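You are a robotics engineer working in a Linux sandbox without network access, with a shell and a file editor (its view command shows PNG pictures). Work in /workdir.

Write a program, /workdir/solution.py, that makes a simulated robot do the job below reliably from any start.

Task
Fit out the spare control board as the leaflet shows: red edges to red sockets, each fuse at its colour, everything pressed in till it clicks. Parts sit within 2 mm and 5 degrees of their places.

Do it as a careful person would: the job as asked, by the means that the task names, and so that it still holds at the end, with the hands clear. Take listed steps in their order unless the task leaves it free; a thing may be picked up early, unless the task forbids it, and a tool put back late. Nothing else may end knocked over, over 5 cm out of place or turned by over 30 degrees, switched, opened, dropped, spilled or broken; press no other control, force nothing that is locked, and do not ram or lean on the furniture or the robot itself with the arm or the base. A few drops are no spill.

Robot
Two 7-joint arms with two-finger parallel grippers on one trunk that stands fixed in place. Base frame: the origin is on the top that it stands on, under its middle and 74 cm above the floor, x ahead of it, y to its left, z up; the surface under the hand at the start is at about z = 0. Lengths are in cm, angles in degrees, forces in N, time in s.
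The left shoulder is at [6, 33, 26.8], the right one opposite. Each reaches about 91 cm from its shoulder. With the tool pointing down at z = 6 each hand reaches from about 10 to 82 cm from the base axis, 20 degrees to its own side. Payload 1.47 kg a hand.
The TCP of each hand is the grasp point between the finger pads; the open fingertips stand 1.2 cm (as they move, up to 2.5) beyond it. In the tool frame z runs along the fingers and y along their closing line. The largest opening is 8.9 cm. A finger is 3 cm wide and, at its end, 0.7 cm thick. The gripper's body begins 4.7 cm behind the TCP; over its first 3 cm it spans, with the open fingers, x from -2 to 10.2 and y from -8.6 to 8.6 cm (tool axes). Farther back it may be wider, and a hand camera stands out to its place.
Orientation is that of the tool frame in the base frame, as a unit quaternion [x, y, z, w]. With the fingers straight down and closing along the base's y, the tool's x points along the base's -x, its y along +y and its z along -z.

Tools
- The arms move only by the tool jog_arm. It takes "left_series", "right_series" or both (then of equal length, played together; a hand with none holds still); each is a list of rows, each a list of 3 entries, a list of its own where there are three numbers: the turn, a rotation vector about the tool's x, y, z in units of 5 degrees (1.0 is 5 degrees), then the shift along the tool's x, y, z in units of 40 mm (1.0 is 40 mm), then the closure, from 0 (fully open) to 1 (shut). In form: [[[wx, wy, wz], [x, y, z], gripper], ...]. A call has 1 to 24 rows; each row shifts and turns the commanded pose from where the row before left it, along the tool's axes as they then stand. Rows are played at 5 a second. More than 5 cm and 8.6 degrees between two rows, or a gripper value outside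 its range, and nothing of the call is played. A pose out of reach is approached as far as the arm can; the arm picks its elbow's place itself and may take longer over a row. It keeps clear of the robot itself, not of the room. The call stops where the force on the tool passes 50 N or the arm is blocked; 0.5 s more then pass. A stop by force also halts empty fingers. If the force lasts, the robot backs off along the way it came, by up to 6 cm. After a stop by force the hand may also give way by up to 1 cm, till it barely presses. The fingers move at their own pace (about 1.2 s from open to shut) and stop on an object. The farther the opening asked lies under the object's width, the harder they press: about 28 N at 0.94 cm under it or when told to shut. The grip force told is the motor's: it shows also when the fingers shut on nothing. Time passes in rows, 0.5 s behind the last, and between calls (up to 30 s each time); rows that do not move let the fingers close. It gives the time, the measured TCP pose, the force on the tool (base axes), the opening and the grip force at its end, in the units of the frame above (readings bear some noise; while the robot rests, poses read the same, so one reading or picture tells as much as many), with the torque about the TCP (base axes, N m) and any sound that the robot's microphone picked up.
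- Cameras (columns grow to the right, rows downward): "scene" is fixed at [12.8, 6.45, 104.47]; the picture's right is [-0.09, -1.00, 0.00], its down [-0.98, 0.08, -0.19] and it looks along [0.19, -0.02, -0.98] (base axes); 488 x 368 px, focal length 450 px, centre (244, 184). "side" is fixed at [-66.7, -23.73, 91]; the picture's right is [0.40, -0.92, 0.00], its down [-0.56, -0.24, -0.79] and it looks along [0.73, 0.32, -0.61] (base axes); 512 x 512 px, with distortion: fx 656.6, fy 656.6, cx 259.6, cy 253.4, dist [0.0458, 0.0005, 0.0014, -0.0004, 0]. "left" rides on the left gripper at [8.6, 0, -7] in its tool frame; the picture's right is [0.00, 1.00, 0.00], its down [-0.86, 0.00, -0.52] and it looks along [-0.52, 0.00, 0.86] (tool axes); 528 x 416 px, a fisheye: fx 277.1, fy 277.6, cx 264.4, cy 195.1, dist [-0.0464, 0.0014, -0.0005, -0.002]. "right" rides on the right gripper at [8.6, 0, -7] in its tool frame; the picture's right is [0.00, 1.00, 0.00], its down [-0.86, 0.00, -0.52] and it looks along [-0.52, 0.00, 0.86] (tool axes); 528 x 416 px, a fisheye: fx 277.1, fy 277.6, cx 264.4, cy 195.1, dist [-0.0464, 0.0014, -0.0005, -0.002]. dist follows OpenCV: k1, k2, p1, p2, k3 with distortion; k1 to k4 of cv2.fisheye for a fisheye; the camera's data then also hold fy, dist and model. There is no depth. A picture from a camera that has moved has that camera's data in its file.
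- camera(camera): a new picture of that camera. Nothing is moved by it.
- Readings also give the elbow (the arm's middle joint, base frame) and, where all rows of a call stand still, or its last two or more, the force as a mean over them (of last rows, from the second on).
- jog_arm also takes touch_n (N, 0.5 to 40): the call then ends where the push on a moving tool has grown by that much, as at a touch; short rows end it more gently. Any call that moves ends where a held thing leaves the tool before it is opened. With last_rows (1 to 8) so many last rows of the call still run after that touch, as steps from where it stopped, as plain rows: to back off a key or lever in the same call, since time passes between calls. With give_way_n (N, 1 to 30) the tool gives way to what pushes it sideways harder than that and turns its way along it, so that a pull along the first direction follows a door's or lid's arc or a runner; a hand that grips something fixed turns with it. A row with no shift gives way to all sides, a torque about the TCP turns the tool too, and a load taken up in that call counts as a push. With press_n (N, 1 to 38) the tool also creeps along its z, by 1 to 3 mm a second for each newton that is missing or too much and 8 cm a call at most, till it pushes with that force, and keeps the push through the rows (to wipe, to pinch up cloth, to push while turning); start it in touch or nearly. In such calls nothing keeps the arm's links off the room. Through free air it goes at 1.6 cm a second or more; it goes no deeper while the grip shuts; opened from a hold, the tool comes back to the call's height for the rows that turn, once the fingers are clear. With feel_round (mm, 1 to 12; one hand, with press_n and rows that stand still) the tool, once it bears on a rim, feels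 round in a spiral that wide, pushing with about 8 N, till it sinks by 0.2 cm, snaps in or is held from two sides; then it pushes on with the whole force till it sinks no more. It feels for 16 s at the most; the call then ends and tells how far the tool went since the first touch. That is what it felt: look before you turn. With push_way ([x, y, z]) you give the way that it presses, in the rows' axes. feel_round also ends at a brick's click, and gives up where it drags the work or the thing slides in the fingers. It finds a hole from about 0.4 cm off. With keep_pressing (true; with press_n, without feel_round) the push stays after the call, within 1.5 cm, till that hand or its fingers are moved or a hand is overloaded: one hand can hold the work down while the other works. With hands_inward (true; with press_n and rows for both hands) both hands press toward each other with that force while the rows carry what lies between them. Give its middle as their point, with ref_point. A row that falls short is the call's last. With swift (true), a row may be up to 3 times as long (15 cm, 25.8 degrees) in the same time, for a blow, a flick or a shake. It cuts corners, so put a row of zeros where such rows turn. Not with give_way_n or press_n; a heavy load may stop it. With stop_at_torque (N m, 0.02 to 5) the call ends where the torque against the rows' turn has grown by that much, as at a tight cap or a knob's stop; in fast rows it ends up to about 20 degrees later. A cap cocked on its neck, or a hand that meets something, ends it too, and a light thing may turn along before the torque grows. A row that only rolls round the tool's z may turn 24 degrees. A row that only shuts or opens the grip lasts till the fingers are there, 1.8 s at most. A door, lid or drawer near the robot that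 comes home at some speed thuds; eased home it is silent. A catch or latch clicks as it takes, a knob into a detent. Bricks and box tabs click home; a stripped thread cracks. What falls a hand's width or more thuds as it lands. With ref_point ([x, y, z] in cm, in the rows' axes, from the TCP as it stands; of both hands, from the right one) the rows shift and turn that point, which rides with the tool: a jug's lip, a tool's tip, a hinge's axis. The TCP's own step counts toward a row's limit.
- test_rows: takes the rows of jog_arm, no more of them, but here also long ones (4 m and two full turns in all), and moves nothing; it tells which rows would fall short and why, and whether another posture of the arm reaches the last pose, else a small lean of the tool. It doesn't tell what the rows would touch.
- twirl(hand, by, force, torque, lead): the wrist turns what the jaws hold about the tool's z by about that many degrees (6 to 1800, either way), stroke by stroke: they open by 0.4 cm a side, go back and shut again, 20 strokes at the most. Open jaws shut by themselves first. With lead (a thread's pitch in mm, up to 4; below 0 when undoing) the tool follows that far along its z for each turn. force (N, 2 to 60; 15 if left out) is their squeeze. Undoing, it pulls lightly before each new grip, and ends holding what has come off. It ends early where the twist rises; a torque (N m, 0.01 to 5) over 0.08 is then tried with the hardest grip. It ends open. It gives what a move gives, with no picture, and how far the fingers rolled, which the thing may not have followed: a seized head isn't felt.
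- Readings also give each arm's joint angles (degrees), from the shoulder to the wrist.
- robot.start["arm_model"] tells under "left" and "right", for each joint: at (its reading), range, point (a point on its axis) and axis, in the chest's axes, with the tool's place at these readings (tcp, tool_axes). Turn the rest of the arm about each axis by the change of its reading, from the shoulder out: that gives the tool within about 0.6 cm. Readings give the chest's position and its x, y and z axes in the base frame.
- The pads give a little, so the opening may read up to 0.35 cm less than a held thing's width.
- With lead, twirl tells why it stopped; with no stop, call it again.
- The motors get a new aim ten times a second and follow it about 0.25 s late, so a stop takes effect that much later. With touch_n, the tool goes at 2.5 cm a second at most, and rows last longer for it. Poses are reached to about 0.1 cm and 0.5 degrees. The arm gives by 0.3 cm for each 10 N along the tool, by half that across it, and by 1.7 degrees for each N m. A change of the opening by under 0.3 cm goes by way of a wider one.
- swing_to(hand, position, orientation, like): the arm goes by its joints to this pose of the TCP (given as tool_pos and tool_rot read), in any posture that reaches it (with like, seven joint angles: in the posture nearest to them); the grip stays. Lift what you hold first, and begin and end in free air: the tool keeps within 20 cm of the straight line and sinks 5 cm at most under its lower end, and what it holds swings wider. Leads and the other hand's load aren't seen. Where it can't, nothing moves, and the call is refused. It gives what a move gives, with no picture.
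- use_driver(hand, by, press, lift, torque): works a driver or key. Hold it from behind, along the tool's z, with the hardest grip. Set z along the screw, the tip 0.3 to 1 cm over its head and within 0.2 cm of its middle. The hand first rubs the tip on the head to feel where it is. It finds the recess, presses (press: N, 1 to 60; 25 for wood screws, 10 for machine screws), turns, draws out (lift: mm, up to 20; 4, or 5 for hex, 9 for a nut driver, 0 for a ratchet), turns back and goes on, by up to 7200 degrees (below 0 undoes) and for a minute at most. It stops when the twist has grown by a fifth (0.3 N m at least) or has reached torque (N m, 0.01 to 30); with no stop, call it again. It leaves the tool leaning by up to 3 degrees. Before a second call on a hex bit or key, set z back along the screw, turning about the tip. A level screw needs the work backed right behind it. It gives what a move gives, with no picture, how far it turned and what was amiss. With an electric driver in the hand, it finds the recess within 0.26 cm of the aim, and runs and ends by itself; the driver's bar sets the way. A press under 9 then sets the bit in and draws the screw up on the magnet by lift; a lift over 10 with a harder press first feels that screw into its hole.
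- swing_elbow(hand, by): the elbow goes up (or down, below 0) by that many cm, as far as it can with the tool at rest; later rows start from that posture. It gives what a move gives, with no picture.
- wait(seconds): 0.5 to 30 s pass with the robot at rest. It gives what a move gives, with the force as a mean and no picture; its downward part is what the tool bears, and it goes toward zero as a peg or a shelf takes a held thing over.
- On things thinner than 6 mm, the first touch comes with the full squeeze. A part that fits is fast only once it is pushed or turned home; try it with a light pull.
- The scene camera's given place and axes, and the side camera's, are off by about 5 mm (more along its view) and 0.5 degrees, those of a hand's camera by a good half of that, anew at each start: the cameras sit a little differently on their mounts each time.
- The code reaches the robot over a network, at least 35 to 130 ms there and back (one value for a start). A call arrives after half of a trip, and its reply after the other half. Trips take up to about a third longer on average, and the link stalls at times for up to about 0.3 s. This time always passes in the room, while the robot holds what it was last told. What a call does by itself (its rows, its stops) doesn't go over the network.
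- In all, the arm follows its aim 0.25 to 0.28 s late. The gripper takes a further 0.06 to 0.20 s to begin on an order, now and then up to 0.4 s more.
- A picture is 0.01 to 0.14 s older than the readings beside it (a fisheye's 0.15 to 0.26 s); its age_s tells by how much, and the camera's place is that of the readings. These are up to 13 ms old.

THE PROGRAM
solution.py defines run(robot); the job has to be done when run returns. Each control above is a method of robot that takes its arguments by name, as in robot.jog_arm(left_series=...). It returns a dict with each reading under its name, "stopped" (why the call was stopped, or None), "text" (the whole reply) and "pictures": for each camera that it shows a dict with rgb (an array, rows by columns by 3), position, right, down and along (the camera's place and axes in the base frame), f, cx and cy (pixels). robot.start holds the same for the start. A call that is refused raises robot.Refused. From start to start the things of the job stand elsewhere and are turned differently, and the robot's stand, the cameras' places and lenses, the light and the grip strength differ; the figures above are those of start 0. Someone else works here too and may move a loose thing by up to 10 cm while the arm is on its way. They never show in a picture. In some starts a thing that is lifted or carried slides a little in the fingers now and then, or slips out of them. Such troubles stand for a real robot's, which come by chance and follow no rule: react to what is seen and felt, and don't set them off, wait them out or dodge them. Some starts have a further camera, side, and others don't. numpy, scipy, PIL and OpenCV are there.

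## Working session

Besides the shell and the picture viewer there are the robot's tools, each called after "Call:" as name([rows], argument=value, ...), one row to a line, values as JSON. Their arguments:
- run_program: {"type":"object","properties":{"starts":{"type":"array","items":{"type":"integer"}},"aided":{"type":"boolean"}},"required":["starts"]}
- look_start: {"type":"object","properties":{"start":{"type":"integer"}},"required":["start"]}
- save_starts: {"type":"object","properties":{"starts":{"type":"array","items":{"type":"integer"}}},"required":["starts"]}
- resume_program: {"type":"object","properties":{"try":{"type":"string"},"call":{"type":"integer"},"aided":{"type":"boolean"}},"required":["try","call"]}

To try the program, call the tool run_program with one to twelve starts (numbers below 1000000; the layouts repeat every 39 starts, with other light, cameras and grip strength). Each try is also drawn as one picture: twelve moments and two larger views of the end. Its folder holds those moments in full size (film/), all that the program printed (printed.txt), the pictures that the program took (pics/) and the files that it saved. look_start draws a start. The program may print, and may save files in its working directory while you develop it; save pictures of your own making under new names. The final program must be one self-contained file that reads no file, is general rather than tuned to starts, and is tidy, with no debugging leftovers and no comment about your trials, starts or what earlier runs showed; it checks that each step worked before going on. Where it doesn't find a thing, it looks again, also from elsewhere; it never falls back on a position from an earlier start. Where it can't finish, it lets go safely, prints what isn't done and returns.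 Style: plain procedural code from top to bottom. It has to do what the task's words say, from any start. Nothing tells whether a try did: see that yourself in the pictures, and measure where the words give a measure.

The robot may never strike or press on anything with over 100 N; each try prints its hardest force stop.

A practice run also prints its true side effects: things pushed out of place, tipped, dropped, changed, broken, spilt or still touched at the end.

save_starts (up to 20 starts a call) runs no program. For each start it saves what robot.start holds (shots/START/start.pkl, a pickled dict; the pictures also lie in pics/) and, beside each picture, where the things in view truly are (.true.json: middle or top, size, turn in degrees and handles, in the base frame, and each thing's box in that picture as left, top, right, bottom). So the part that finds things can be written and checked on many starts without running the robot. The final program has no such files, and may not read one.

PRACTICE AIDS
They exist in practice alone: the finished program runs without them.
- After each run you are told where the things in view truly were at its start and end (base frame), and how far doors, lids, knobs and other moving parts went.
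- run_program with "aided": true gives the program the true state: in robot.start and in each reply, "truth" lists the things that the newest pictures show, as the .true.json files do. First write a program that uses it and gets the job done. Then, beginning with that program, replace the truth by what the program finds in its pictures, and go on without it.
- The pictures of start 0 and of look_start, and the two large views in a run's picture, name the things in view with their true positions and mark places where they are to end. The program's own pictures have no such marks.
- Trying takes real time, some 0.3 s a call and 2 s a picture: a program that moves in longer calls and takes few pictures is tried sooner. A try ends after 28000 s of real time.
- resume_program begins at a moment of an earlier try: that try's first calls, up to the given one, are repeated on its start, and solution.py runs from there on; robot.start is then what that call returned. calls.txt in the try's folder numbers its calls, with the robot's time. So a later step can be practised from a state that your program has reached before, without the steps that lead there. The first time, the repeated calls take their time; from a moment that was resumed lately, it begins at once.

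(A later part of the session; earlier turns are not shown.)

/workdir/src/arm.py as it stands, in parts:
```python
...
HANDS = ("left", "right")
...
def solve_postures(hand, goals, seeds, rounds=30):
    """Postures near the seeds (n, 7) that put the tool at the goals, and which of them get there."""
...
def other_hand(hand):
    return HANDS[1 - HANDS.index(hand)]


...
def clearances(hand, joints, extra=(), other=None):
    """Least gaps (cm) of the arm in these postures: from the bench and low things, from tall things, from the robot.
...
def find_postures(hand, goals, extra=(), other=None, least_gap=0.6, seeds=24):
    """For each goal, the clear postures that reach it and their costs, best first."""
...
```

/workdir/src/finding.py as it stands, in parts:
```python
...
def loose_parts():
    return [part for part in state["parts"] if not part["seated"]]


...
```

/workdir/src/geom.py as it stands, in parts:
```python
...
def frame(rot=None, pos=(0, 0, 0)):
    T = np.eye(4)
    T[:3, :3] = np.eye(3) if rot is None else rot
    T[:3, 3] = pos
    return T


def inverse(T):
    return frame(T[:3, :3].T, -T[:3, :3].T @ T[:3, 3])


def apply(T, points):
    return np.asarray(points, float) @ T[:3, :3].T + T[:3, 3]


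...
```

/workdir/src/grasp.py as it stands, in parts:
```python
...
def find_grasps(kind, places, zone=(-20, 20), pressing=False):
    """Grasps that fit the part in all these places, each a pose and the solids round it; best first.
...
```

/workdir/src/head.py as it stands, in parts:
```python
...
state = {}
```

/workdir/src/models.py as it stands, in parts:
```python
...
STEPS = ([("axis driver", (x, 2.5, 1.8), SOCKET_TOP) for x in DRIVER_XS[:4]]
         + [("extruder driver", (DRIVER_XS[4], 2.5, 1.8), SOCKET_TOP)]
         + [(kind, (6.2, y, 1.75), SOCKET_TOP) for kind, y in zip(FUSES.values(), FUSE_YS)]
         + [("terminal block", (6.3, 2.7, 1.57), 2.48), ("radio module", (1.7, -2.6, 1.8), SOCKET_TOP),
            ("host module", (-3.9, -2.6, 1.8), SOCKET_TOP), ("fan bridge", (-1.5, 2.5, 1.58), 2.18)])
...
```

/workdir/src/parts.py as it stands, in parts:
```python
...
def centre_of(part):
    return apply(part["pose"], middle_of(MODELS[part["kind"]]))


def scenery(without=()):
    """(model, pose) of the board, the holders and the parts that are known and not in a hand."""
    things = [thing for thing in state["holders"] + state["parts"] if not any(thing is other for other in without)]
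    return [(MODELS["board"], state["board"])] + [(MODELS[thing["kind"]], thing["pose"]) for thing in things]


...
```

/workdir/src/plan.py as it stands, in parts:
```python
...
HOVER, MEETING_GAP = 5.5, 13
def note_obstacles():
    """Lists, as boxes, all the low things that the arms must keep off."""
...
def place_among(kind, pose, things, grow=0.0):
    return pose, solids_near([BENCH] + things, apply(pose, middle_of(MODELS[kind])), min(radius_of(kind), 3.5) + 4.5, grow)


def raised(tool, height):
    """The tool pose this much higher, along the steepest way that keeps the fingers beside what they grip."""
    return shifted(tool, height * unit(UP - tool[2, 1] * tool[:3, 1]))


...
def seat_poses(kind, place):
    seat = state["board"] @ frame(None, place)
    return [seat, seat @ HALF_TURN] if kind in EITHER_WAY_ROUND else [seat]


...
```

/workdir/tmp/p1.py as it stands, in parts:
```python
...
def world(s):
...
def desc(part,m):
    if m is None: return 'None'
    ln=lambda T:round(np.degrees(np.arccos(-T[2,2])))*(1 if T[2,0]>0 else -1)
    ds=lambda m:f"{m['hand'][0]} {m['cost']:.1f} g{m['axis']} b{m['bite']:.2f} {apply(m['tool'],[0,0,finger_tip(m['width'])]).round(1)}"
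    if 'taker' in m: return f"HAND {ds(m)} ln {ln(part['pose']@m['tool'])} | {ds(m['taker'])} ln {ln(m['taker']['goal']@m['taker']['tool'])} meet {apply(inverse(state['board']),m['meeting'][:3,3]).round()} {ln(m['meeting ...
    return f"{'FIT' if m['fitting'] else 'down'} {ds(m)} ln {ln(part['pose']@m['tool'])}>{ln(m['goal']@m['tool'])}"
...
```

```bash
cd /workdir; cat src/finding.py src/views.py
```

```text
# ---------------------------------------------------------------- looking round

TILT_COSTS = {"above": {-31: 0, -15: 0.7, 0: 2}, "close": {15: 0, 0: 0.4, 28: 0.8, -20: 1.2}, "board": {0: 0, 15: 1, -15: 1}}


def sight_cost(cameras, target):
    """Low for camera places from which nothing known stands before the target."""
    ways = cameras - target
    lengths = np.linalg.norm(ways, axis=1)[:, None, None]
    points = target + ways[:, None] / lengths * (2.5 + (lengths - 2.5) * np.linspace(0, 1, 14)[:, None] ** 1.5)
    fixed = np.vstack([TRUNK_BALLS] + [state["arms"][hand]["column"] for hand in HANDS])
    tall = np.minimum(box_distance(points, state["walls"]).min(1), ball_gap(points, np.zeros(14), fixed))
    return 8 * (tall < 0.3) + 1.5 * (box_distance(points, state["low boxes"]).min(1) < 0)


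def view_of(target, distance, manner, earlier=(), hands=HANDS, spread=45):
    """A picture of the target, from a side that the earlier views have not had; None if no hand gets near."""
    off_axis = np.radians({"above": 31, "close": 22, "board": 15}[manner])
    azimuths = np.arange(0, 360, 30) + state["random"].uniform(0, 30)
    turns = [turn("z", azimuth) @ POINT_DOWN @ turn("y", -tilt) for tilt in TILT_COSTS[manner] for azimuth in azimuths]
    lens = state["camera_in_tool"]["left"][:3, 3]
    for reach in (distance, distance + 8, distance + 18):
        local = lens + reach * np.array([-np.sin(off_axis), 0, np.cos(off_axis)])
        poses = np.array([frame(rot, target - rot @ local) for rot in turns])
        cameras = poses[:, :3, :3] @ lens + poses[:, :3, 3]
        penalties = np.repeat(list(TILT_COSTS[manner].values()), len(azimuths)) + sight_cost(cameras, target)
        for view in earlier:
            alike = np.clip((cameras - target) @ unit(view["camera"][:3, 3] - target) / reach, -1, 1)
            penalties += np.maximum(0, spread - np.degrees(np.arccos(alike))) / 3
        options = []
        for hand in sorted(hands, key=lambda hand: hand != state["active"]):
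            if not options or options[0][0] > 4.5:
                found = find_postures(hand, poses, [[0, 0, 0.8, 2.6]], state["parking"][other_hand(hand)], 1.2, 7)
                for T, (postures, costs), penalty in zip(poses, found, penalties):
                    way = np.abs((postures - joints_of(hand)) * [1, 1, 1, 1, 0.7, 0.7, 0.4]).max(1) / 60
                    totals = 0.6 * costs + way + penalty + 1.0 * (hand != state["active"])
                    options += [(totals.min(), hand, T, postures[np.argsort(totals)])] if len(totals) and penalty < 8 else []
                options.sort(key=lambda option: option[0])
        for _, hand, T, postures in options[:3]:
            take_up(hand)
            if state["closure"][hand] < 1:
                set_gap(hand, 0)
            if travel(hand, T, postures):
                return look(hand)
    return None


def note_room(views):
    """Finds the leaflet anew, and lists it with the walls that stand round the bench."""
    board, leaflet = state["board"], find_leaflet(views)
    state["leaflet"] = leaflet
    state["walls"] = [(board @ frame(None, [0, 92, 0]), np.array([300, 50, 300])),
                      (board @ frame(None, [-111, 0, 0]), np.array([50, 300, 300])),
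                      (board @ frame(None, [95, 32, 13]), np.array([28, 12, 14])),
                      (leaflet @ PANEL @ frame(None, [0, 16.2, -0.2]), np.array([21, 16.3, 0.5])),
                      (leaflet @ frame(None, [0, 5, 6.7]), np.array([21, 5, 6.6]))]


def first_look():
    """Finds the board and the leaflet, with the hands high and their cameras turned this way and that."""
    views = [make_view(name, picture) for name, picture in state["readings"]["pictures"].items()]
    for hand in HANDS:
        state["closure"][hand] = 1.0
    wrist = frame(None, [0, 0, -17])
    raised = {hand: shifted(T, max(0, 30 - T[2, 3]) * UP) for hand, T in state["tool"].items()}
    for pitch, roll in ((35, 0), (10, 25), (10, -25), (-20, 0)):
        for hand in HANDS:
            jog(hand, raised[hand] @ wrist @ frame(turn("x", roll) @ turn("y", pitch)) @ inverse(wrist), step=3)
            views.append(look(hand))
        state["board"] = find_board(views)
        if state["board"] is not None:
            note_room(views)
            return views
    return None


def calibrate_hand(hand):
    views = []
    for _ in range(3):
        view = view_of(apply(state["board"], [0, 0, 1.5]), 15, "board", views, [hand], 30)
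        if view is not None:
            sight_board(view, [(ROUGH, 5), (MEDIUM, 4), (FINE, 5)])
            calibrate()
            views.append(view)
    return views


def survey(views, first_time=False):
    """Looks over the whole bench, finds the holders and maps what else lies there."""
    for hand, places in zip(HANDS, ([(-27, -12), (-27, 10), (0, 10)], [(0, -14), (27, -12), (27, 10)])):
        if first_time:
            views += calibrate_hand(hand)
        views += filter(None, [view_of(apply(state["board"], [x, y, 0]), 30, "above") for x, y in places])
    views = [view for view in views if view["name"] in HANDS]
    for view in views:
        view["camera"] = view["nominal"] @ state["mount"][view["name"]]
    note_room(views)
    state["holders"], state["tried"] = find_holders(views), []
    clear_map()
    update_map(views)
    note_obstacles()


def glance(at):
    """Maps the surroundings of a place anew."""
    update_map(list(filter(None, [view_of(at * [1, 1, 0], 30, "above")])))
    note_obstacles()


def settled(kind, T):
    """The pose levelled, where it is nearly so, and set on what it lies on."""
    model = MODELS[kind]
    middle = apply(T, middle_of(model))
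    rot = T[:3, :3] @ tilting(unit(T[2, :3] * (np.abs(T[2, :3]) > 0.075)), T[2, :3])
    poses = np.array([frame(rot, middle - rot @ middle_of(model) + rise * UP) for rise in np.arange(-0.34, 0.35, 0.02)])
    ground = solids_near([BENCH] + scenery(state["parts"]), middle, radius_of(kind) + 4)
    free = separation(poses, model, ground).min(1, initial=9) > -0.015
    return poses[free.argmax() or len(poses) // 2]


def refit(part, views, spread):
    """Fits a part that lies still to new views, and tells whether it is there."""
    kind, T, screens = part["kind"], part["pose"], scenery([part])
    for levels in ([(ROUGH, 3), (MEDIUM, 3)], [(FINE, 4)]):
        T = settled(kind, T)
        T = fit(MODELS[kind], T, views, levels, (T, 30 * firmness_of([spread, spread, 0.04], [2, 2, 40 * spread])), screens)[0]
    verdict = judge(kind, T, views, screens)
    trace("refit", part, (T, verdict))
    if verdict["good"]:
        part["pose"] = T
    return verdict["good"]


def loose_parts():
    return [part for part in state["parts"] if not part["seated"]]


def forget(part):
    state["parts"] = [other for other in state["parts"] if other is not part]


def lose(part, at):
    """Notes that a part is not where it was thought to be, and where to look for it first."""
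    forget(part)
    state["hints"].append(np.array(at))
    state["tried"] = [place for place in state["tried"] if np.linalg.norm(place - at) > 15]


def still_wanted(kind):
    return COUNTS[kind] - sum(part["kind"] == kind and part["seated"] for part in state["parts"])


def identify(views, near):
    """The part that best explains the strange thing near this point, or None."""
    steps = np.arange(-2, 2.1, 0.1)
    points = grid(near[0] + steps, near[1] + steps, near[2:])[:, :, 0]
    areas = np.mean([[sampled(view, layer * view["judged"], points).sum() / 100 for layer in cv2.split(view["strange"])]
                     for view in views], 0)
    best, most = None, 0
    for kind in KEY_COLOURS:
        own, known = hue_layer(areas, kind), sum(part["kind"] == kind for part in state["parts"])
        wanted = still_wanted(kind) and (known < COUNTS[kind] or own > 0.3 * areas[0])
        coloured = own > 0.25 * min(1.0, 0.3 * areas[0]) + 0.4 * areas[1:].max()
        plain = (kind in DRIVERS or kind == "radio module") and areas[1:].max() < 0.35 * areas[0]
        if wanted and (coloured or plain) and areas[0] > 0.5 * min(radius_of(kind), 3) ** 2:
            T = recognise(views, near, kind)
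            verdict = judge(kind, T, views, scenery())
            trace("identify", (kind, near, areas), (T, verdict))
            part = {"kind": kind, "pose": T, "seated": False}
            apart_from_known = all(np.linalg.norm(centre_of(part) - centre_of(other)) > 1 for other in state["parts"])
            in_the_open = not len(solids_near(scenery(), centre_of(part), 0.01)[0])
            clear = verdict["good"] and verdict["fine"] > 0.35 and verdict["hue"] > 0.35
            if clear and apart_from_known and in_the_open and verdict["gain"] > max(most, 60 * radius_of(kind) ** 2):
                best, most = part, verdict["gain"]
    return best


def close_views(at, size):
    """Pictures from two sides of a thing of this radius."""
    views = []
    for _ in range(2):
        views += filter(None, [view_of(at, 13 + 1.6 * size, "close", views)])
    return views


def inspect(at, size):
    """Looks closely at a place, and brings what is known of the things there up to date."""
    state["tried"].append(at)
    views = close_views(at, size)
    if len(views) < 2:
        return
    for holder in state["holders"]:
        if np.abs(apply(inverse(holder["pose"]), at)[:2] / (11, 8)).max() < 1:
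            T, share = fit_flat(MODELS[holder["kind"]], holder["pose"], views, scenery([holder]))
            holder["pose"] = T if share > 0.15 else holder["pose"]
    for part in loose_parts():
        if np.linalg.norm((centre_of(part) - at)[:2]) < 4 and not refit(part, views, 0.2):
            forget(part)
    update_map(views)
    done = []
    for _ in range(4):
        peaks = [peak for peak in map_peaks(state["map"]["layers"][..., 0], 0.5, 0.15)[0]
                 if np.linalg.norm((peak - at)[:2]) < 3.5 + size and all(np.linalg.norm(peak - other) > 1.5 for other in done)]
        if not peaks:
            break
        peak = min(peaks, key=lambda peak: np.linalg.norm(peak - at))
        part = identify(views, peak)
        if part is None or np.linalg.norm(centre_of(part) - peak) < radius_of(part["kind"]):
            done.append(peak)
        if part is not None:
            same = [other for other in loose_parts() if other["kind"] == part["kind"]]
            if len(same) >= still_wanted(part["kind"]):
                forget(same[0])
            state["parts"].append(part)
            refit(part, views, 0.1)
            update_map(views)
    for part in loose_parts():
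        part["inspected"] = part.get("inspected") or np.linalg.norm((centre_of(part) - at)[:2]) < 1 + 1.2 * size
    note_obstacles()


def likeliest_place(kind):
    """Where on the map a part of this kind most likely lies, and how likely."""
    layers, sigma = state["map"]["layers"], 0.45 * radius_of(kind)
    own = hue_layer(layers, kind)
    layer = 0.6 * layers[..., 0] + own - 0.5 * layers[..., 1:].max(-1) if kind == "radio module" else own + 0.1 * layers[..., 0]
    places, heights = map_peaks(layer, sigma, 0.02)
    for place in state["tried"]:
        heights = heights * np.where(np.linalg.norm((places - place)[:, :2], axis=1) < 2.5, 0.15, 1)
    return (places[heights.argmax()], heights.max()) if len(places) else (None, 0)


def least_seen_place():
    chart = state["map"]
    local = apply(inverse(state["board"]), chart["points"])
    unseen = chart["inside"] * np.exp(-chart["weight"] / 0.15) * (np.abs(local[..., :2]) < (44, 26)).all(-1)
    unseen = blur(unseen, 3 / CELL) * state["random"].uniform(0.5, 1, unseen.shape)
    return chart["points"].reshape(-1, 3)[unseen.argmax()]


def check_board():
    """Inspects whatever unknown thing lies on the board."""
    for _ in range(3):
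        peaks = [peak for peak in map_peaks(state["map"]["layers"][..., 0], 0.5, 0.4)[0]
                 if (np.abs(apply(inverse(state["board"]), peak)[:2]) < (10, 7)).all()
                 and all(np.linalg.norm((peak - place)[:2]) > 1.5 for place in state["tried"])]
        if peaks:
            inspect(peaks[0], 1.5)


def find_part(kind):
    """A loose part of this kind, seen from close by; None if it is nowhere to be found."""
    while state["hints"]:
        glance(state["hints"].pop())
        check_board()
    for attempt in range(1, 30):
        known = [part for part in loose_parts() if part["kind"] == kind]
        part = min(known, key=lambda part: apart(part["pose"], state["board"])[0], default=None)
        place, likelihood = likeliest_place(kind)
        if part is not None and part.get("inspected"):
            return part
        if part is not None:
            part["inspected"] = True
            inspect(centre_of(part), radius_of(kind))
        elif attempt % 10 == 0:
            survey([])
        elif place is None or (likelihood < 0.1 and attempt % 2):
            glance(least_seen_place())
        else:
            inspect(place, radius_of(kind))
    return None


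TABLE_COLOUR = np.array([0.75, 0.6, 0.38])


def finger_tip(gap):
    """How far the fingertips stand beyond the TCP at this opening."""
    return np.sqrt(5.47 ** 2 - (gap / 2 - 0.9) ** 2) - 2.96


def finger_boxes(gap):
    tip, boxes = finger_tip(gap), []
    for side in (-1, 1):
        inner = side * gap / 2
        boxes += [("black", -1.6, 1.6, inner, inner + side * 0.62, tip - 4.0, tip),
                  ("black", -0.8, 0.8, inner, inner + side * 1.3, tip - 5.0, tip - 0.7),
                  ("black", -1.7, 1.7, inner, inner + side * 2.6, tip - 8.0, tip - 4.0)]
    return boxes


def light_of(rgb, usable):
    """Colour and strength of the light, judged by the bench top."""
    pixels = rgb[::4, ::4][usable[::4, ::4] > 0]
    red, green, blue = (pixels + 0.01).T
    wood = (red > 0.25) & (green / red > 0.62) & (green / red < 0.95) & (blue / green > 0.42) & (blue / green < 0.76)
    if wood.sum() < 50:
        return np.ones(3)
    bright = pixels[wood][red[wood] >= np.median(red[wood])]
    return np.median(bright, 0) / TABLE_COLOUR


def robot_balls(camera):
    """Balls that cover the robot, without the wrist and hand that carry this camera."""
    balls = [TRUNK_BALLS]
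    for hand in HANDS:
        arm = state["arms"][hand]
        moving = np.c_[arm_balls(hand, joints_of(hand))[0], arm["radii"]]
        balls += [arm["column"], moving[arm["links"] < (5 if hand == camera else 7)]]
    return np.vstack(balls)


def make_view(name, picture):
    rgb = picture["rgb"].astype(np.float32) / 255
    view = {"name": name, "lens": lens_of(picture), "rgb": rgb, "nominal": camera_frame(picture), "up": UP,
            "fingers": [], "usable": np.ones(rgb.shape[:2], np.float32)}
    view["camera"] = view["nominal"] @ state["mount"].get(name, np.eye(4))
    if name in HANDS:
        view["tool"] = view["nominal"] @ inverse(state["camera_in_tool"][name])
        view["gap"] = state["readings"][name + "_finger_gap"]
        view["fingers"] = [(make_model(finger_boxes(view["gap"])), view["tool"])]
        along = sample_rays(view, 1)
        view["usable"] = ((along[2] > 0.52) & (along[1] < 0.62 * along[2])).astype(np.float32)
    view["rgb"] = (rgb / light_of(rgb, view["usable"])).astype(np.float32)
    view["tint"] = tint_of(blur(view["rgb"], 0.7))
    view["robot"] = robot_balls(name)
    return view


def look(hand, settle=0.7):
    time.sleep(settle)
    picture = state["robot"].camera(camera=hand)["pictures"][hand]
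    view = make_view(hand, picture)
    state["tool"][hand] = view["tool"]
    trace("picture", picture, view)
    return view


def fit(model, T, views, levels, anchor=None, screens=(), pad=10):
    patches = [patch for patch in (make_patch(view, model, T, pad, screens) for view in views) if patch]
    return refine(model, T, patches, levels, anchor)


def calibrate():
    """Solves for the board's pose and the cameras' mounts from all sightings of the board."""
    for _ in range(3):
        H, g = np.zeros((18, 18)), np.zeros(18)
        H[:6, :6] = firmness_of([5, 5, 0.04], [0.1, 0.1, 10])
        flat = frame(turn("z", heading(state["board"])), state["board"][:3, 3] * [1, 1, 0])
        g[:6] = H[:6, :6] @ difference(flat, state["board"])
        for i, hand in enumerate(HANDS):
            own = np.s_[6 + 6 * i:12 + 6 * i]
            H[own, own] = firmness_of(0.25, 0.4)
            g[own] = H[own, own] @ difference(np.eye(4), state["mount"][hand])
            for nominal, seen, information in state["sightings"][hand]:
                camera = nominal @ state["mount"][hand]
                lever = np.cross(np.eye(3), state["board"][:3, 3] - camera[:3, 3])
                J = np.zeros((6, 18))
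                J[:, :6] = np.eye(6)
                J[:, own] = -np.block([[np.eye(3), -lever], [np.zeros((3, 3)), np.eye(3)]]) @ np.kron(np.eye(2), camera[:3, :3])
                H += J.T @ information @ J
                g += J.T @ information @ difference(camera @ seen, state["board"])
        step = np.linalg.solve(H, g)
        state["board"] = nudged(state["board"], step[:6])
        for i, hand in enumerate(HANDS):
            state["mount"][hand] = state["mount"][hand] @ nudged(np.eye(4), step[6 + 6 * i:12 + 6 * i])


def sight_board(view, levels, screens=()):
    T, results, H = fit(MODELS["board"], state["board"], [view], levels, (state["board"], firmness_of(0.3, 0.5)), screens)
    ray = T[:3, 3] - view["camera"][:3, 3]
    distance = np.linalg.norm(ray)
    spread = (np.linalg.inv(H * 0.02 + firmness_of(5, 20))
              + np.linalg.inv(firmness_of(0.002 * distance, np.array([0.025, 0.025, 0.008]) * distance)))
    spread[:3, :3] += np.outer(ray, ray) * (0.0004 * distance) ** 2
    state["sightings"][view["name"]].append((view["nominal"], inverse(view["camera"]) @ T, np.linalg.inv(spread)))
    return T
```

```bash
cd /workdir; cat src/parts.py tmp/p1.py tmp/lab2.py tmp/sm.py tmp/lg.py
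```

```text
# ---------------------------------------------------------------- finding and recognising the parts

KEY_COLOURS = {"axis driver": "blue", "extruder driver": "gold", "red fuse": "red", "blue fuse": "sky",
               "yellow fuse": "yellow", "terminal block": "green", "radio module": "red", "host module": "purple",
               "fan bridge": "orange"}
HUES = sorted(set(KEY_COLOURS.values()))
CELL = 0.4
LEAFLET_PANEL = make_model([("paper", -21.3, 21.3, -0.3, 33, -0.6, 0.1)])


def radius_of(kind):
    return np.linalg.norm(np.subtract(*MODELS[kind]["bounds"])) / 2


def centre_of(part):
    return apply(part["pose"], middle_of(MODELS[part["kind"]]))


def scenery(without=()):
    """(model, pose) of the board, the holders and the parts that are known and not in a hand."""
    things = [thing for thing in state["holders"] + state["parts"] if not any(thing is other for other in without)]
    return [(MODELS["board"], state["board"])] + [(MODELS[thing["kind"]], thing["pose"]) for thing in things]


def study(view):
    """Marks in the view what neither the bench nor a known thing explains: in all, then by hue.

    Also notes which pixels can be judged, and how the view would look without the strange things.
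    """
    height, width = view["usable"].shape
    albedo, depth = np.tile(np.float32(TABLE_COLOUR), (height, width, 1)), np.full((height, width), FAR)
    large = np.zeros((height, width), np.uint8)
    for model, T in scenery():
        window = window_round(view, apply(T, bounding_corners(model)), 12)
        if window is not None:
            area = np.s_[window[1]:window[3], window[0]:window[2]]
            reach, number = cast(model, T, view, window, 1)[:2]
            nearer = reach < depth[area]
            large[area] |= nearer & (model is MODELS["fan bridge"] or model is MODELS["host module"])
            depth[area][nearer], albedo[area][nearer] = reach[nearer], model["colours"][model["material"][number[nearer]]]
    on_thing = (depth < FAR)[..., None]
    vivid = 1.22 * tint_of(albedo) + on_thing * GREY_TINT
    dull = np.where(on_thing, GREY_TINT, 0.95 * BENCH_TINT)
    kernel = cv2.getStructuringElement(cv2.MORPH_ELLIPSE, (2 * int(2.5 + 25 / view["camera"][2, 3]) + 1,) * 2)
    excess = np.zeros((height, width), np.float32)
    for angle in np.arange(12) * np.pi / 6:
        way = np.float32([np.cos(angle), np.sin(angle)])
        excess = np.maximum(excess, view["tint"] @ way - cv2.dilate(np.maximum(vivid @ way, dull @ way), kernel))
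    strange = np.clip((excess - 0.12 - 0.15 * (np.linalg.norm(vivid - dull, axis=-1) > 0.3)) / 0.15, 0, 1).astype(np.float32)
    strange *= 1 - cv2.dilate(large, np.ones((3, 3), np.uint8))
    colour = view["tint"] - GREY_TINT
    strength = np.linalg.norm(colour, axis=-1) + 1e-6
    layers = [strange]
    for hue in HUES:
        match = colour @ np.float32(unit(tint_of(np.array(COLOURS[hue])))) / strength
        layers.append(strange * np.clip((match - 0.88) / 0.07, 0, 1) * np.clip((strength - 0.3) / 0.3, 0, 1))
    panel = cast(LEAFLET_PANEL, state["leaflet"] @ PANEL, view, (0, 0, width, height), 0.5)[1] >= 0
    panel = cv2.resize(cv2.dilate(panel.astype(np.uint8), np.ones((3, 3), np.uint8)), (width, height))
    view["strange"], view["judged"] = np.dstack(layers), open_view(view) * (1 - panel)
    plain = (1 - strange) * view["judged"] + 1e-4
    light, dark = (cv2.blur(image.sum(2) * plain, (81, 81)) for image in (view["rgb"], albedo))
    shade = np.clip(view["rgb"].sum(2) / albedo.sum(2) * dark / light, 0.6, 1.15)
    view["ground"] = albedo * (light / dark * (shade + strange * (1 - shade)))[..., None]


def support_height(points):
    """Height of the bench, a holder's plate or the board under these points."""
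    height = np.zeros(points.shape[:-1])
    plates = [(holder["pose"], (8.5, 5.5), PLATE_TOP) for holder in state["holders"]]
    for T, half, top in plates + [(state["board"], (10, 6.6), PLATE_TOP), (state["board"], (8.2, 5.2), PCB_TOP)]:
        height[(np.abs(apply(inverse(T), points)[..., :2]) < half).all(-1)] = top
    return height


def clear_map():
    """Starts a new map of the bench, in the board's axes, of the things that are not yet recognised."""
    points = apply(state["board"], grid(np.arange(-56, 54, CELL), np.arange(-35, 39, CELL), [0.0])[:, :, 0])
    inside = (np.abs(apply(inverse(state["leaflet"]), points)[..., :2]) > (21.5, 10)).any(-1)
    for centre in [np.zeros(3)] + [state["arms"][hand]["points"][0] for hand in HANDS]:
        inside &= np.linalg.norm((points - centre)[..., :2], axis=-1) > 6.6
    points[..., 2] = support_height(points) + 0.7
    state["map"] = {"points": points, "inside": inside, "weight": np.zeros(inside.shape),
                    "layers": np.zeros(inside.shape + (1 + len(HUES),), np.float32)}


def update_map(views):
    chart = state["map"]
    total, weights = 0, 0
    for view in views:
        study(view)
        toward = view["camera"][:3, 3] - chart["points"]
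        distance = np.linalg.norm(toward, axis=-1)
        weight = sampled(view, view["judged"], chart["points"]) * (toward[..., 2] / distance) ** 3 * (30 / distance) ** 2
        weight *= chart["inside"] * (toward[..., 2] > 0.42 * distance)
        seen = np.dstack([sampled(view, layer, chart["points"]) for layer in cv2.split(view["strange"])])
        total, weights = total + seen * weight[..., None], weights + weight
    kept = np.where(weights > 0, 0.4 * np.minimum(chart["weight"], 1.0), chart["weight"])
    chart["layers"] = np.float32((total + chart["layers"] * kept[..., None]) / (weights + kept + 1e-9)[..., None])
    chart["weight"] = weights + kept


def map_peaks(layer, sigma, least):
    """Points (n, 3) and heights of the layer's peaks, after smoothing by sigma (cm); highest first."""
    smooth = blur(np.ascontiguousarray(layer), sigma / CELL)
    size = 2 * int(1 + 1.5 * sigma / CELL) + 1
    peaks = (smooth >= cv2.dilate(smooth, np.ones((size, size), np.uint8))) & (smooth > least)
    order = np.argsort(-smooth[peaks])
    return state["map"]["points"][peaks][order], smooth[peaks][order]


def hue_layer(layers, kind):
    return layers[..., 1 + HUES.index(KEY_COLOURS[kind])]


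def strange_middle(views, kind, near):
    """The point near this one round which all the views show most of something of this kind."""
    size = radius_of(kind)
    step = size / 6
    steps = np.arange(-12, 13) * step
    points = grid(near[0] + steps, near[1] + steps, np.arange(0, 5.5, step))
    flat, filled = points.reshape(len(steps), -1, 3), 1.0
    for view in views:
        unlike = np.clip(np.abs(view["rgb"] - view["ground"]).sum(2) / view["ground"].sum(2) * 4 - 0.5, 0, 1)
        image = 0.7 * np.maximum(view["strange"][..., 0], unlike) + 0.3 * hue_layer(view["strange"], kind)
        image = np.where(view["judged"] > 0, image, 0.3)
        filled = np.minimum(filled, sampled(view, image, flat))
    filled = gaussian_filter(filled.reshape(points.shape[:3]), 2.8, mode="constant")
    filled *= np.exp(-((points - near)[..., :2] ** 2).sum(-1) / (2 * (1.3 * size) ** 2))
    return points.reshape(-1, 3)[filled.argmax()]


def tilting(way, onto):
    """The shortest turn that takes one direction onto another."""
    axis = np.cross(way, onto)
    angle = np.degrees(np.arctan2(np.linalg.norm(axis), np.dot(way, onto)))
    return turn(axis if np.linalg.norm(axis) > 1e-6 else "y", angle)


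def trial_turns():
    """Orientations that cover all the ways a part may lie, up to a half turn about its own upright."""
    ups = [(0, 0, 1), (0, 0, -1), (1, 0, 0), (0, 1, 0), (1, 0, 1), (0, 1, 1), (1, 0, -1), (0, 1, -1), (1, 1, 0), (1, -1, 0)]
    return [turn("z", yaw) @ tilting(unit(up), UP) for up in ups for yaw in range(0, 360 if any(up[:2]) else 180, 36)]


def share_of(results):
    """How much of the contrast, where the model lies, the model explains."""
    return sum(r["gain"] for r in results) / (sum(r["contrast"] for r in results) + 1e-9)


def seen_tint(model, results, material):
    """Mean tint of the pixels where the model has this material, and how many they are."""
    if material not in model["names"] or not results:
        return np.zeros(2), 0
    *total, area = sum(r["tints"][model["names"].index(material)] for r in results)
    return np.array(total) / (area + 1e-9) - GREY_TINT, area


def hue_agreement(kind, results):
    """From 0 to 1, how well the part shows its key colour; near 0.5 where little of that is in view."""
    (seen, area), expected = seen_tint(MODELS[kind], results, KEY_COLOURS[kind]), tint_of(np.array(COLOURS[KEY_COLOURS[kind]]))
    along = seen @ unit(expected)
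    agreement = (along - np.linalg.norm(seen - along * unit(expected))) / (0.25 * np.linalg.norm(expected))
    doubt = 0.1 * sum(r["tints"][:, 2].sum() for r in results) + 1
    return (np.clip(agreement, 0, 1) * area + doubt / 2) / (area + doubt)


def redness(kind, results):
    """From 0 to 1, how red the part is where its red edge should be."""
    seen, area = seen_tint(MODELS[kind], results, "red")
    return (np.clip(seen @ unit(tint_of(np.array(COLOURS["red"]))), 0, 1) * area + 4) / (area + 10)


def total_cost(kind, T, patches, level):
    model = MODELS[kind]
    results = [compare(model, T, patch, level, False) for patch in patches]
    if not all(results):
        return np.inf
    corners = apply(T, model["centres"][:, None] + (2 * SIGNS - 1) * model["halves"][:, None])
    sunk = 2 * max(0, (support_height(corners) - corners[..., 2]).max() - 0.3)
    odd = 0.3 * (1 - hue_agreement(kind, results)) + 0.6 * (level in (MEDIUM, FINE)) * (1 - redness(kind, results))
    return sum(r["cost"] for r in results) * (1 + sunk + odd)


HALF_TURN = frame(turn("z", 180))


def recognise(views, near, kind):
    """The pose in which a part of this kind best fits the strange thing near this point."""
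    model, middle, reach = MODELS[kind], strange_middle(views, kind, near), 0.9 * radius_of(kind)
    room = make_model([("black", *[-reach, reach] * 3)])
    patches = [patch for patch in (make_patch(view, room, frame(None, middle), 4, scenery()) for view in views) if patch]
    for patch in patches:
        left, top, right, bottom = patch["window"]
        patch["ground"] = patch["view"]["ground"][top:bottom, left:right]
    first = COARSE if reach > 2.5 else ROUGH
    trials = [frame(rot, middle - rot @ middle_of(model)) for rot in trial_turns()]
    for level, rounds, keep in ((first, 0, 45), (first, 2, 16), (first, 5, 6), (ROUGH, 3, 3), (MEDIUM, 4, 3), (FINE, 4, 1)):
        if level == MEDIUM:
            trials += [T @ HALF_TURN for T in trials]
        trials = [refine(model, T, patches, [(level, rounds)])[0] for T in trials]
        costs = [total_cost(kind, T, patches, level) for T in trials]
        ranked, trials = [trials[i] for i in np.argsort(costs)], []
        trace("ranked", level, (ranked, np.sort(costs)))
        for T in ranked:
            if len(trials) < keep and all(apart(T, other)[1] > 10 for other in trials):
                trials.append(T)
    return trials[0]


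def judge(kind, T, views, screens):
    """How well a part in this pose explains the views; lead tells how much redder its red edge is than the other."""
    model = MODELS[kind]
    patches = [patch for patch in (make_patch(view, model, T, 8, screens) for view in views) if patch]
    medium, own, turned = ([r for r in (compare(model, pose, patch, level, False) for patch in patches) if r]
                           for pose, level in ((T, MEDIUM), (T, FINE), (T @ HALF_TURN, FINE)))
    verdict = {"share": share_of(medium), "fine": share_of(own), "hue": hue_agreement(kind, own), "gain": sum(r["gain"] for r in medium),
               "lead": redness(kind, own) - redness(kind, turned)}
    verdict["good"] = verdict["share"] > 0.5 and verdict["fine"] > 0.2 and verdict["lead"] > -0.1
    return verdict
exec(open('/workdir/tmp/lab.py').read())
def world(s):
    st=begin(s); th=TRUTH[s]; L=next((t for t in th if t['name']=='leaflet'),None)
    if L is None: return False
    yaw=min((-90,-135),key=lambda y:abs((L['yaw']-y+45)%90-45))
    state['board']=frame(turn('z',yaw),L['centre'])@frame(None,[0,-30.9,-L['centre'][2]])
    state.update(active='left',setbacks=0,tried=[],hints=[],tool={h:tool_pose(h) for h in HANDS})
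    LF=state['board']@frame(None,[0,30.9,0]); globals()['find_leaflet']=lambda v:LF; note_room([])
    fz=list(FUSES.values())
    state['holders']=[dict(kind=t['name'],pose=frame(turn('z',t['yaw']),np.array(t['centre'])*[1,1,0])) for t in th if t['name'].endswith('holder')][:2]
    for t in th:
        k=t['name']
        if k=='blade fuse':
            if not fz: continue
            k=fz.pop()
        if k not in GRIPS: continue
        rot=turn('z',t['yaw'])@turn('x' if 'fuse' in k or s%2 else 'y',t['tilt']*(1 if s%3 else -1))
        T=frame(rot,np.array(t['centre'])-rot@middle_of(MODELS[k]))
        state['parts'].append(dict(kind=k,pose=settled(k,T),seated=False,tilt=t['tilt']))
    clear_map(); state['map']['weight']+=1; note_obstacles()
    state['parking']={h:choose_parking(h) for h in HANDS}
    return True
def desc(part,m):
    if m is None: return 'None'
    ln=lambda T:round(np.degrees(np.arccos(-T[2,2])))*(1 if T[2,0]>0 else -1)
    ds=lambda m:f"{m['hand'][0]} {m['cost']:.1f} g{m['axis']} b{m['bite']:.2f} {apply(m['tool'],[0,0,finger_tip(m['width'])]).round(1)}"
    if 'taker' in m: return f"HAND {ds(m)} ln {ln(part['pose']@m['tool'])} | {ds(m['taker'])} ln {ln(m['taker']['goal']@m['taker']['tool'])} meet {apply(inverse(state['board']),m['meeting'][:3,3]).round()} {ln(m['meeting']@m['tool'])} {ln(m['meeting']@m['taker']['tool'])}"
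    return f"{'FIT' if m['fitting'] else 'down'} {ds(m)} ln {ln(part['pose']@m['tool'])}>{ln(m['goal']@m['tool'])}"
if len(sys.argv)>1 and sys.argv[0].endswith('p1.py'):
  for s in map(int,sys.argv[1:]):
    if not world(s): continue
    print('start',s)
    for kind,place,rim in STEPS:
        c=[p for p in loose_parts() if p['kind']==kind]
        if not c: continue
        part=c[0]
        for i in range(3):
            t=time.time(); part2,m=plan_move(part,place)
            if m is None or 'taker' in m or not m['fitting'] or m['cost']>3:
                print(re.sub(r' +',' ',f"{s} {kind} {part['tilt']} {apply(inverse(state['board']),centre_of(part)).round()[:2]} {desc(part,m)} {time.time()-t:.0f}s"),flush=True)
            if m is None: forget(part); break
            m=m.get('taker',m); part['pose']=m['goal']
            if m['fitting']: part['seated']=True; break
exec(open('/workdir/tmp/lab.py').read())
def pics(run):
    return [f for f in sorted(glob.glob(f'/workdir/runs/{run}/pics/*.png'),key=lambda f:int(os.path.basename(f).split('_')[0])) if not os.path.basename(f).startswith('000')]
def restore(run,n):
    d=pickle.load(open(f'/workdir/runs/{run}/v{n:03d}.pkl','rb')); s=int(run.split('start')[1])
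    if state.get('run')!=run:
        f=f'/workdir/runs/{run}/start.pkl'
        if os.path.exists(f):
            state.clear(); state.update(readings=pickle.load(open(f,'rb')),random=np.random.default_rng(0),sightings={h:[] for h in HANDS}); state['arms']={h:read_arm_model(h) for h in HANDS}
        else: begin(s)
        state.update(run=run,active='left',setbacks=0,tried=[],hints=[])
    state.update({k:v for k,v in d['state'].items() if v is not None}); state['readings'].update(d['readings'])
    state['tool']={h:tool_pose(h) for h in HANDS}
    pic=dict(d['pic'],rgb=cv2.imread(pics(run)[n-1])[:,:,::-1].copy())
    if state.get('board') is not None: note_obstacles()
    return make_view(d['cam'],pic)
def closest(hand,q,other=None):
    arm=state['arms'][hand]; c=arm_balls(hand,q)[0]; r=arm['radii']; L=arm['links']; out={}
    def g(a,ra,b,rb): 
        d=np.linalg.norm(a[:,None]-b[None],axis=-1)-ra[:,None]-rb[None]; return round(d.min(),1)
    out['trunk']=g(c,r,TRUNK_BALLS[:,:3],TRUNK_BALLS[:,3]); o=state['arms'][other_hand(hand)]['column']; out['ocol']=g(c,r,o[:,:3],o[:,3])
    o=arm['column']; out['col']=g(c[L>=4],r[L>=4],o[:,:3],o[:,3])
    for n,(a,b) in dict(l1=(L==1,L>=4),l2=(L==2,L>=5),l34=((L==3)|(L==4),L==6)).items(): out[n]=g(c[a],r[a],c[b],r[b])
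    out['wall']=[round((box_distance(c,[w])-r).min(),1) for w in state['walls']]
    return out,tool_frames(hand,q)[0][:3,3].round(1)
def restate(run,n):
    d=pickle.load(open(f'/workdir/runs/{run}/v{n:03d}.pkl','rb'))
    state.clear(); state.update(readings=pickle.load(open(f'/workdir/runs/{run}/start.pkl','rb')),random=np.random.default_rng(0),sightings={h:[] for h in HANDS}); state['arms']={h:read_arm_model(h) for h in HANDS}
    state.update(run=run,active=d['cam'],setbacks=0,tried=[],hints=[])
    state.update({k:v for k,v in d['state'].items() if v is not None}); state['readings'].update(d['readings'])
    state['tool']={h:tool_pose(h) for h in HANDS}
    clear_map(); state['map']['weight']+=1; note_obstacles()
def put(hand,q): state['readings'][hand+'_joint angles']=list(q); state['tool'][hand]=tool_frames(hand,q)[0]
import sys,re,glob
# one line per attempt
for d in sorted(glob.glob('/workdir/runs/'+sys.argv[1]+'_start*'),key=lambda d:int(d.split('start')[1])):
    if len(sys.argv)>2 and d.split('start')[1] not in sys.argv[2:]: continue
    L=open(d+'/log.txt').read().splitlines(); out=[]; cur=None
    for i,l in enumerate(L):
        if l.startswith('PLAN'):
            m=re.match(r'PLAN (\w+) (\w+).*?(None|HAND|FIT|down) ?(\w)?',l); cur=f"{i}:{m[1][:4]} {m[3][0]}{m[4] or ''} "; out.append(cur)
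        elif not out: continue
        elif 'over seat' in l: out[-1]+='o'
        elif 'HEARD' in l: out[-1]+={'snap':'!','pop':'(pop)'}.get(l.split('HEARD ')[1].split()[0],'('+l.split('HEARD ')[1].split()[0]+')')
        elif l.startswith('SEATED'): out[-1]+='S'
        elif 'refit' in l and 'bad' in l: out[-1]+='b'
        elif 'identify' in l: out[-1]+='I' if 'GOOD' in l else 'i'
        elif l.startswith('MOVED') and '-69.0' not in l: out[-1]+='M'
        elif l.startswith('REFUSED'): out[-1]+='R'
        elif 'Traceback' in l: out[-1]+='CRASH'
        if 'left the tool' in l and out: out[-1]+='(slip)'
    out=[re.sub(r'(.)\1{3,}',lambda m:f'{m[1]}x{len(m[0])}',o) for o in out]
    out=[re.sub(r'[iI]{5,}',lambda m:f'[{len(m[0])}id]',o) for o in out]
    print(d.split('/')[-1],' | '.join(out))
import sys,re
run=sys.argv[1]; pat=sys.argv[2] if len(sys.argv)>2 else ''; n=int(sys.argv[3]) if len(sys.argv)>3 else 60; full=len(sys.argv)>4
L=open(f'/workdir/runs/{run}/log.txt').read().splitlines()
if pat.isdigit(): i0=int(pat)
else: i0=next((i for i,l in enumerate(L) if re.search(pat,l)),0)
k=0
for i,l in enumerate(L[i0:],i0):
    if l.startswith('MOVED') and '-69.0' in l: continue
    if not full and (re.match(r' +(swi|jog) ',l) and 'HEARD' not in l and 'STOP' not in l or re.match(r' +pic',l)): continue
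    l=re.sub(r' +',' ',l).replace('[ ','[').replace(' ]',']'); l=re.sub(r'stopped in row \d+ \(\w+ hand\): ','',l); l=re.sub(r' real \d+','',l); l=re.sub(r'(?<![\d])0\.',r'.',l)
    print(i,l[:200]); k+=1
    if k>=n: break
```

```bash
cd /workdir; cat > tmp/q1.py <<'EOF'
import sys
sys.argv=['x']
exec(open('/workdir/tmp/p1.py').read())
world(12)
print({h:apply(inverse(state['board']),state['arms'][h]['points'][0]).round() for h in HANDS}, apply(inverse(state['board']),[0,0,0]).round())
for kind,place,rim in STEPS[:10]:
    p=[p for p in loose_parts() if p['kind']==kind][0]; p['pose']=state['board']@frame(None,place); p['seated']=True
note_obstacles()
for kind,place,rim in STEPS[10:]:
    part=[p for p in loose_parts() if p['kind']==kind][0]
    print(kind,apply(inverse(state['board']),centre_of(part)).round())
    seat=seat_poses(kind,place)[0]
    gr=find_grasps(kind,[place_among(kind,seat,scenery([part]))],pressing=True)
    for h in HANDS:
        tools=[seat@g['tool'] for g in gr]
        other=state['parking'][other_hand(h)]; w=gr[0]['width']
        kn=[[0, side * (w / 2 + 1.5), -3.5, 2.0] for side in (-1, 1)]
        f=find_postures(h,tools,kn,other,0.4,10)
        for g,T,(q,c) in zip(gr,tools,f):
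            if len(q):
                ab,ok=solve_postures(h,raised(T,HOVER),q[0])
                print(h,'%.1f'%g['cost'],g['axis'],round(np.degrees(np.arccos(-T[2,2]))),'%.1f'%c[0],q[0].round(),clearances(h,q[0],kn,other).round(1),ok,clearances(h,ab,[[0, side * (w / 2 + 0.4), 0.8, 2.2] for side in (-1, 1)],other).round(1))
    part['pose']=seat; part['seated']=True; note_obstacles()
EOF
python tmp/q1.py | head -50
```

```text
{'left': array([-12., -11.,  27.]), 'right': array([ 54., -12.,  27.])} [ 21. -18.   0.]
host module [14. 11.  1.]
fan bridge [-0. 15.  2.]
left 0.3 1 6 5.7 [131. -18. -74. 158. 146. -39.  -2.] [[ 3.5 12.1  3.9]] [ True] [[ 4.5 14.9  3.9]]
left 0.3 1 6 8.8 [108.  -6. -59. 155. 164. -34. 154.] [[ 3.5 12.1  3.8]] [ True] [[ 4.5 14.9  3.9]]
left 0.3 1 1 5.9 [131. -52. -71. 167. 117. -57.  27.] [[ 3.6 12.1  1.8]] [ True] [[ 4.6 14.9  3.2]]
left 0.3 1 1 11.1 [  -9.  -11.   39.  159. -166.  -30.  107.] [[ 3.6 12.1  1.1]] [ True] [[ 4.6 14.9  1.3]]
left 0.3 1 5 7.4 [ 95. -22. -52. 162. 153. -31. 158.] [[ 3.6 12.1  2.7]] [ True] [[ 4.7 15.   2.7]]
left 0.3 1 15 6.8 [ -52.  -44.   85.  154. -138.  -48.  -95.] [[ 3.4 11.9  1.7]] [ True] [[ 4.5 14.9  0.5]]
left 0.3 1 15 3.5 [ 64. -35. -21. 176. -28.  52. -22.] [[ 3.4 11.9  3.4]] [ True] [[ 4.5 14.9  4.1]]
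left 0.4 1 25 1.6 [ 35. -23.  21. 170.  -8.  53. 150.] [[ 3.4 11.7  4.1]] [ True] [[ 4.5 14.9  4.1]]
left 0.4 1 25 1.3 [ 83. -25. -32. 168. -32.  59. -12.] [[ 3.4 11.7  4.1]] [ True] [[ 4.5 14.9  4.1]]
left 0.5 1 25 7.6 [ -18.   -6.   -2.  171. -134.  -33. -153.] [[ 3.3 11.9  1.2]] [ True] [[ 4.7 15.   0.7]]
left 0.5 1 25 7.5 [ -16.   -6.   -4.  171. -134.  -33.   28.] [[ 3.3 11.9  1.2]] [ True] [[ 4.7 15.   1. ]]
left 0.6 1 35 0.8 [ 12. -16.  50. 163.  -7.  58. 152.] [[ 3.3 11.4  3.1]] [ True] [[ 4.5 14.6  4.1]]
left 0.6 1 35 0.7 [ 49. -11.  10. 162. -18.  60. -18.] [[ 2.6 11.4  4.1]] [ True] [[ 4.5 14.6  4.1]]
left 0.6 1 35 10.6 [ 75. -49. -80. 166. 151. -28. -64.] [[ 2.9 11.5  0.5]] [ True] [[ 4.7 13.8  0.6]]
left 0.9 1 45 2.1 [  5.  -2.  57. 156. -19.  68. 166.] [[ 3.1 11.2  4.1]] [ True] [[ 4.8 14.3  4.1]]
left 0.9 1 45 2.6 [ 58.  -1.   4. 156. -21.  68. -13.] [[ 0.8 11.2  4.1]] [ True] [[ 4.8 14.3  4.1]]
right 0.3 1 6 1.7 [ 76.  28.  -0. 111.   3.  35. -17.] [[ 3.5 12.1  1.7]] [ True] [[ 4.5 14.9  1.4]]
right 0.3 1 6 1.9 [ 96.  30. -22. 110.  20.  37. 152.] [[ 3.5 12.1  1.7]] [ True] [[ 4.5 14.9  1.4]]
right 0.3 1 1 2.7 [ 71.  32.   5. 102.  -4.  46. -12.] [[ 3.6 12.1  1. ]] [ True] [[ 4.6 14.9  1. ]]
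right 0.3 1 1 3.7 [ 85.  32. -10. 102.   7.  47. 161.] [[ 3.6 12.1  0.9]] [ True] [[ 4.6 14.9  1. ]]
right 0.3 1 5 3.0 [68. 35. 10. 96. -9. 54. -8.] [[ 3.6 12.1  0.9]] [ True] [[ 4.7 15.   0.8]]
right 0.3 1 5 5.0 [  26.   67.   75.   92.  -65.   80. -159.] [[ 3.6 12.1  0.9]] [ True] [[ 4.7 15.   0.8]]
right 0.3 1 15 0.6 [ 72.  25.   3. 119.   7.  21. -22.] [[ 3.4 11.9  3. ]] [ True] [[ 4.5 14.9  2.2]]
right 0.3 1 15 0.7 [ 81.  25.  -6. 119.  16.  22. 152.] [[ 3.4 11.9  3. ]] [ True] [[ 4.5 14.9  2.2]]
right 0.4 1 15 3.0 [ 52.  50.  37.  80. -30.  76.   4.] [[ 3.6 12.1  1.2]] [ True] [[ 4.7 15.   0.9]]
right 0.4 1 25 1.0 [104.  27. -26. 122.  63.  17. -66.] [[ 3.4 11.7  4.1]] [ True] [[ 4.5 14.9  2.9]]
right 0.4 1 25 1.0 [ 88.  24.  -9. 124.  49.  10. 123.] [[ 3.4 11.7  4.1]] [ True] [[ 4.5 14.9  2.9]]
right 0.5 1 25 2.9 [ 56.  62.  43.  61. -38.  96.   5.] [[ 3.3 11.9  1.7]] [ True] [[ 4.7 15.   1.5]]
right 0.6 1 35 0.8 [ 44.  28.  30. 134.   5. -12. -28.] [[ 3.3 11.4  4.1]] [ True] [[ 4.5 14.6  3.8]]
right 0.6 1 35 1.3 [ 43.  29.  35. 133.  21. -12. 137.] [[ 2.6 11.4  4.1]] [ True] [[ 4.5 14.6  3.8]]
right 0.9 1 45 0.7 [ 57.  31.   8. 135. -30. -31.   4.] [[ 3.1 11.2  4.1]] [ True] [[ 4.8 14.3  4. ]]
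right 0.9 1 45 3.3 [  81.   33.  -19.  132.  -46.  -37. -152.] [[ 0.8 11.2  4.1]] [ True] [[ 4.8 14.3  4.1]]
```

```bash
cd /workdir; cat > tmp/q1.py <<'EOF'
import sys
sys.argv=['x']
exec(open('/workdir/tmp/p1.py').read())
world(12)
for kind,place,rim in STEPS[:10]:
    p=[p for p in loose_parts() if p['kind']==kind][0]; p['pose']=state['board']@frame(None,place); p['seated']=True
note_obstacles()
for kind,place,rim in STEPS[10:11]:
    part=[p for p in loose_parts() if p['kind']==kind][0]
    for i in range(4):
        print(kind,apply(inverse(state['board']),centre_of(part)).round(), (inverse(state['board'])@part['pose'])[:3,:3].round(2).tolist())
        for f in (plan_fitting,plan_handing,plan_setting_down):
            m=f(part,place); print(f.__name__,desc(part,m))
        part['pose']=m['goal']
EOF
python tmp/q1.py | head -50; python tmp/p1.py 12
```

```text
host module [14. 11.  1.] [[-0.91, -0.42, 0.0], [0.42, -0.91, 0.0], [0.0, 0.0, 1.0]]
plan_fitting FIT l 5.0 g0 b0.68 [ 0.  -0.3  1.7] ln -15>-15
plan_handing None
plan_setting_down down l 7.7 g1 b0.76 [0.  0.  1.3] ln 0>0
host module [33. 18.  1.] [[0.98, -0.22, 0.0], [0.22, 0.98, 0.0], [0.0, 0.0, 1.0]]
plan_fitting None
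plan_handing None
plan_setting_down down l 7.5 g0 b0.76 [ 0.  -0.   1.3] ln 0>0
host module [30. 18.  1.] [[1.0, -0.09, 0.0], [0.09, 1.0, 0.0], [0.0, 0.0, 1.0]]
plan_fitting None
plan_handing None
plan_setting_down down l 7.6 g1 b0.76 [-0.2  0.   1.3] ln 0>0
host module [32. 18.  1.] [[-0.79, -0.61, 0.0], [0.61, -0.79, 0.0], [0.0, 0.0, 1.0]]
plan_fitting None
plan_handing None
plan_setting_down down l 7.5 g1 b0.76 [-0.   0.   1.3] ln 0>0
start 12
12 axis driver 0 [-27. -13.] down l 8.7 g1 b0.85 [0.1 0. 1.4] ln 5>5 3s
12 extruder driver 100 [-19. -6.] down l 10.8 g1 b0.56 [0.9 0. 1.3] ln 55>-25 2s
12 extruder driver 100 [-27. 18.] HAND l 3.8 g0 b0.52 [ 0. -0.4 1. ] ln 5 | r 1.0 g1 b0.54 [0.4 0. 1.7] ln 5 meet [ 1. -20. 12.] 95 -84 1s
12 red fuse 62 [27. 7.] FIT r 3.3 g0 b0.51 [ 0. -0.9 1.1] ln 47>-15 1s
12 blue fuse 90 [ 33. -10.] HAND r 9.6 g0 b0.15 [ 0. -0. -0.7] ln 5 | l 1.3 g1 b0.44 [0.9 0. 1.7] ln -15 meet [27. 9. 13.] -62 24 1s
12 yellow fuse 90 [16. -9.] down r 13.4 g0 b0.25 [ 0. -0.6 1.9] ln -25>-25 1s
12 yellow fuse 90 [36. 1.] HAND l 4.6 g0 b0.34 [ 0. 0.1 -0.5] ln 0 | r 1.2 g1 b0.44 [0.7 0. 1.7] ln -15 meet [19. 7. 10.] -38 65 1s
12 terminal block 0 [ 4. -18.] FIT l 3.3 g1 b0.83 [-0.5 0. 1.6] ln -15>-15 0s
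12 radio module 41 [2. 8.] FIT r 5.2 g1 b0.44 [0.3 0. 1.1] ln 0>41 1s
12 host module 0 [14. 11.] down l 9.6 g1 b0.76 [0.5 0. 1.3] ln 0>0 5s
12 host module 0 [30. 18.] down r 9.5 g0 b0.76 [0. 0.1 1.3] ln 0>0 4s
12 host module 0 [35. 15.] down r 8.9 g1 b0.75 [-0.3 0. 1.3] ln 0>0 4s
```

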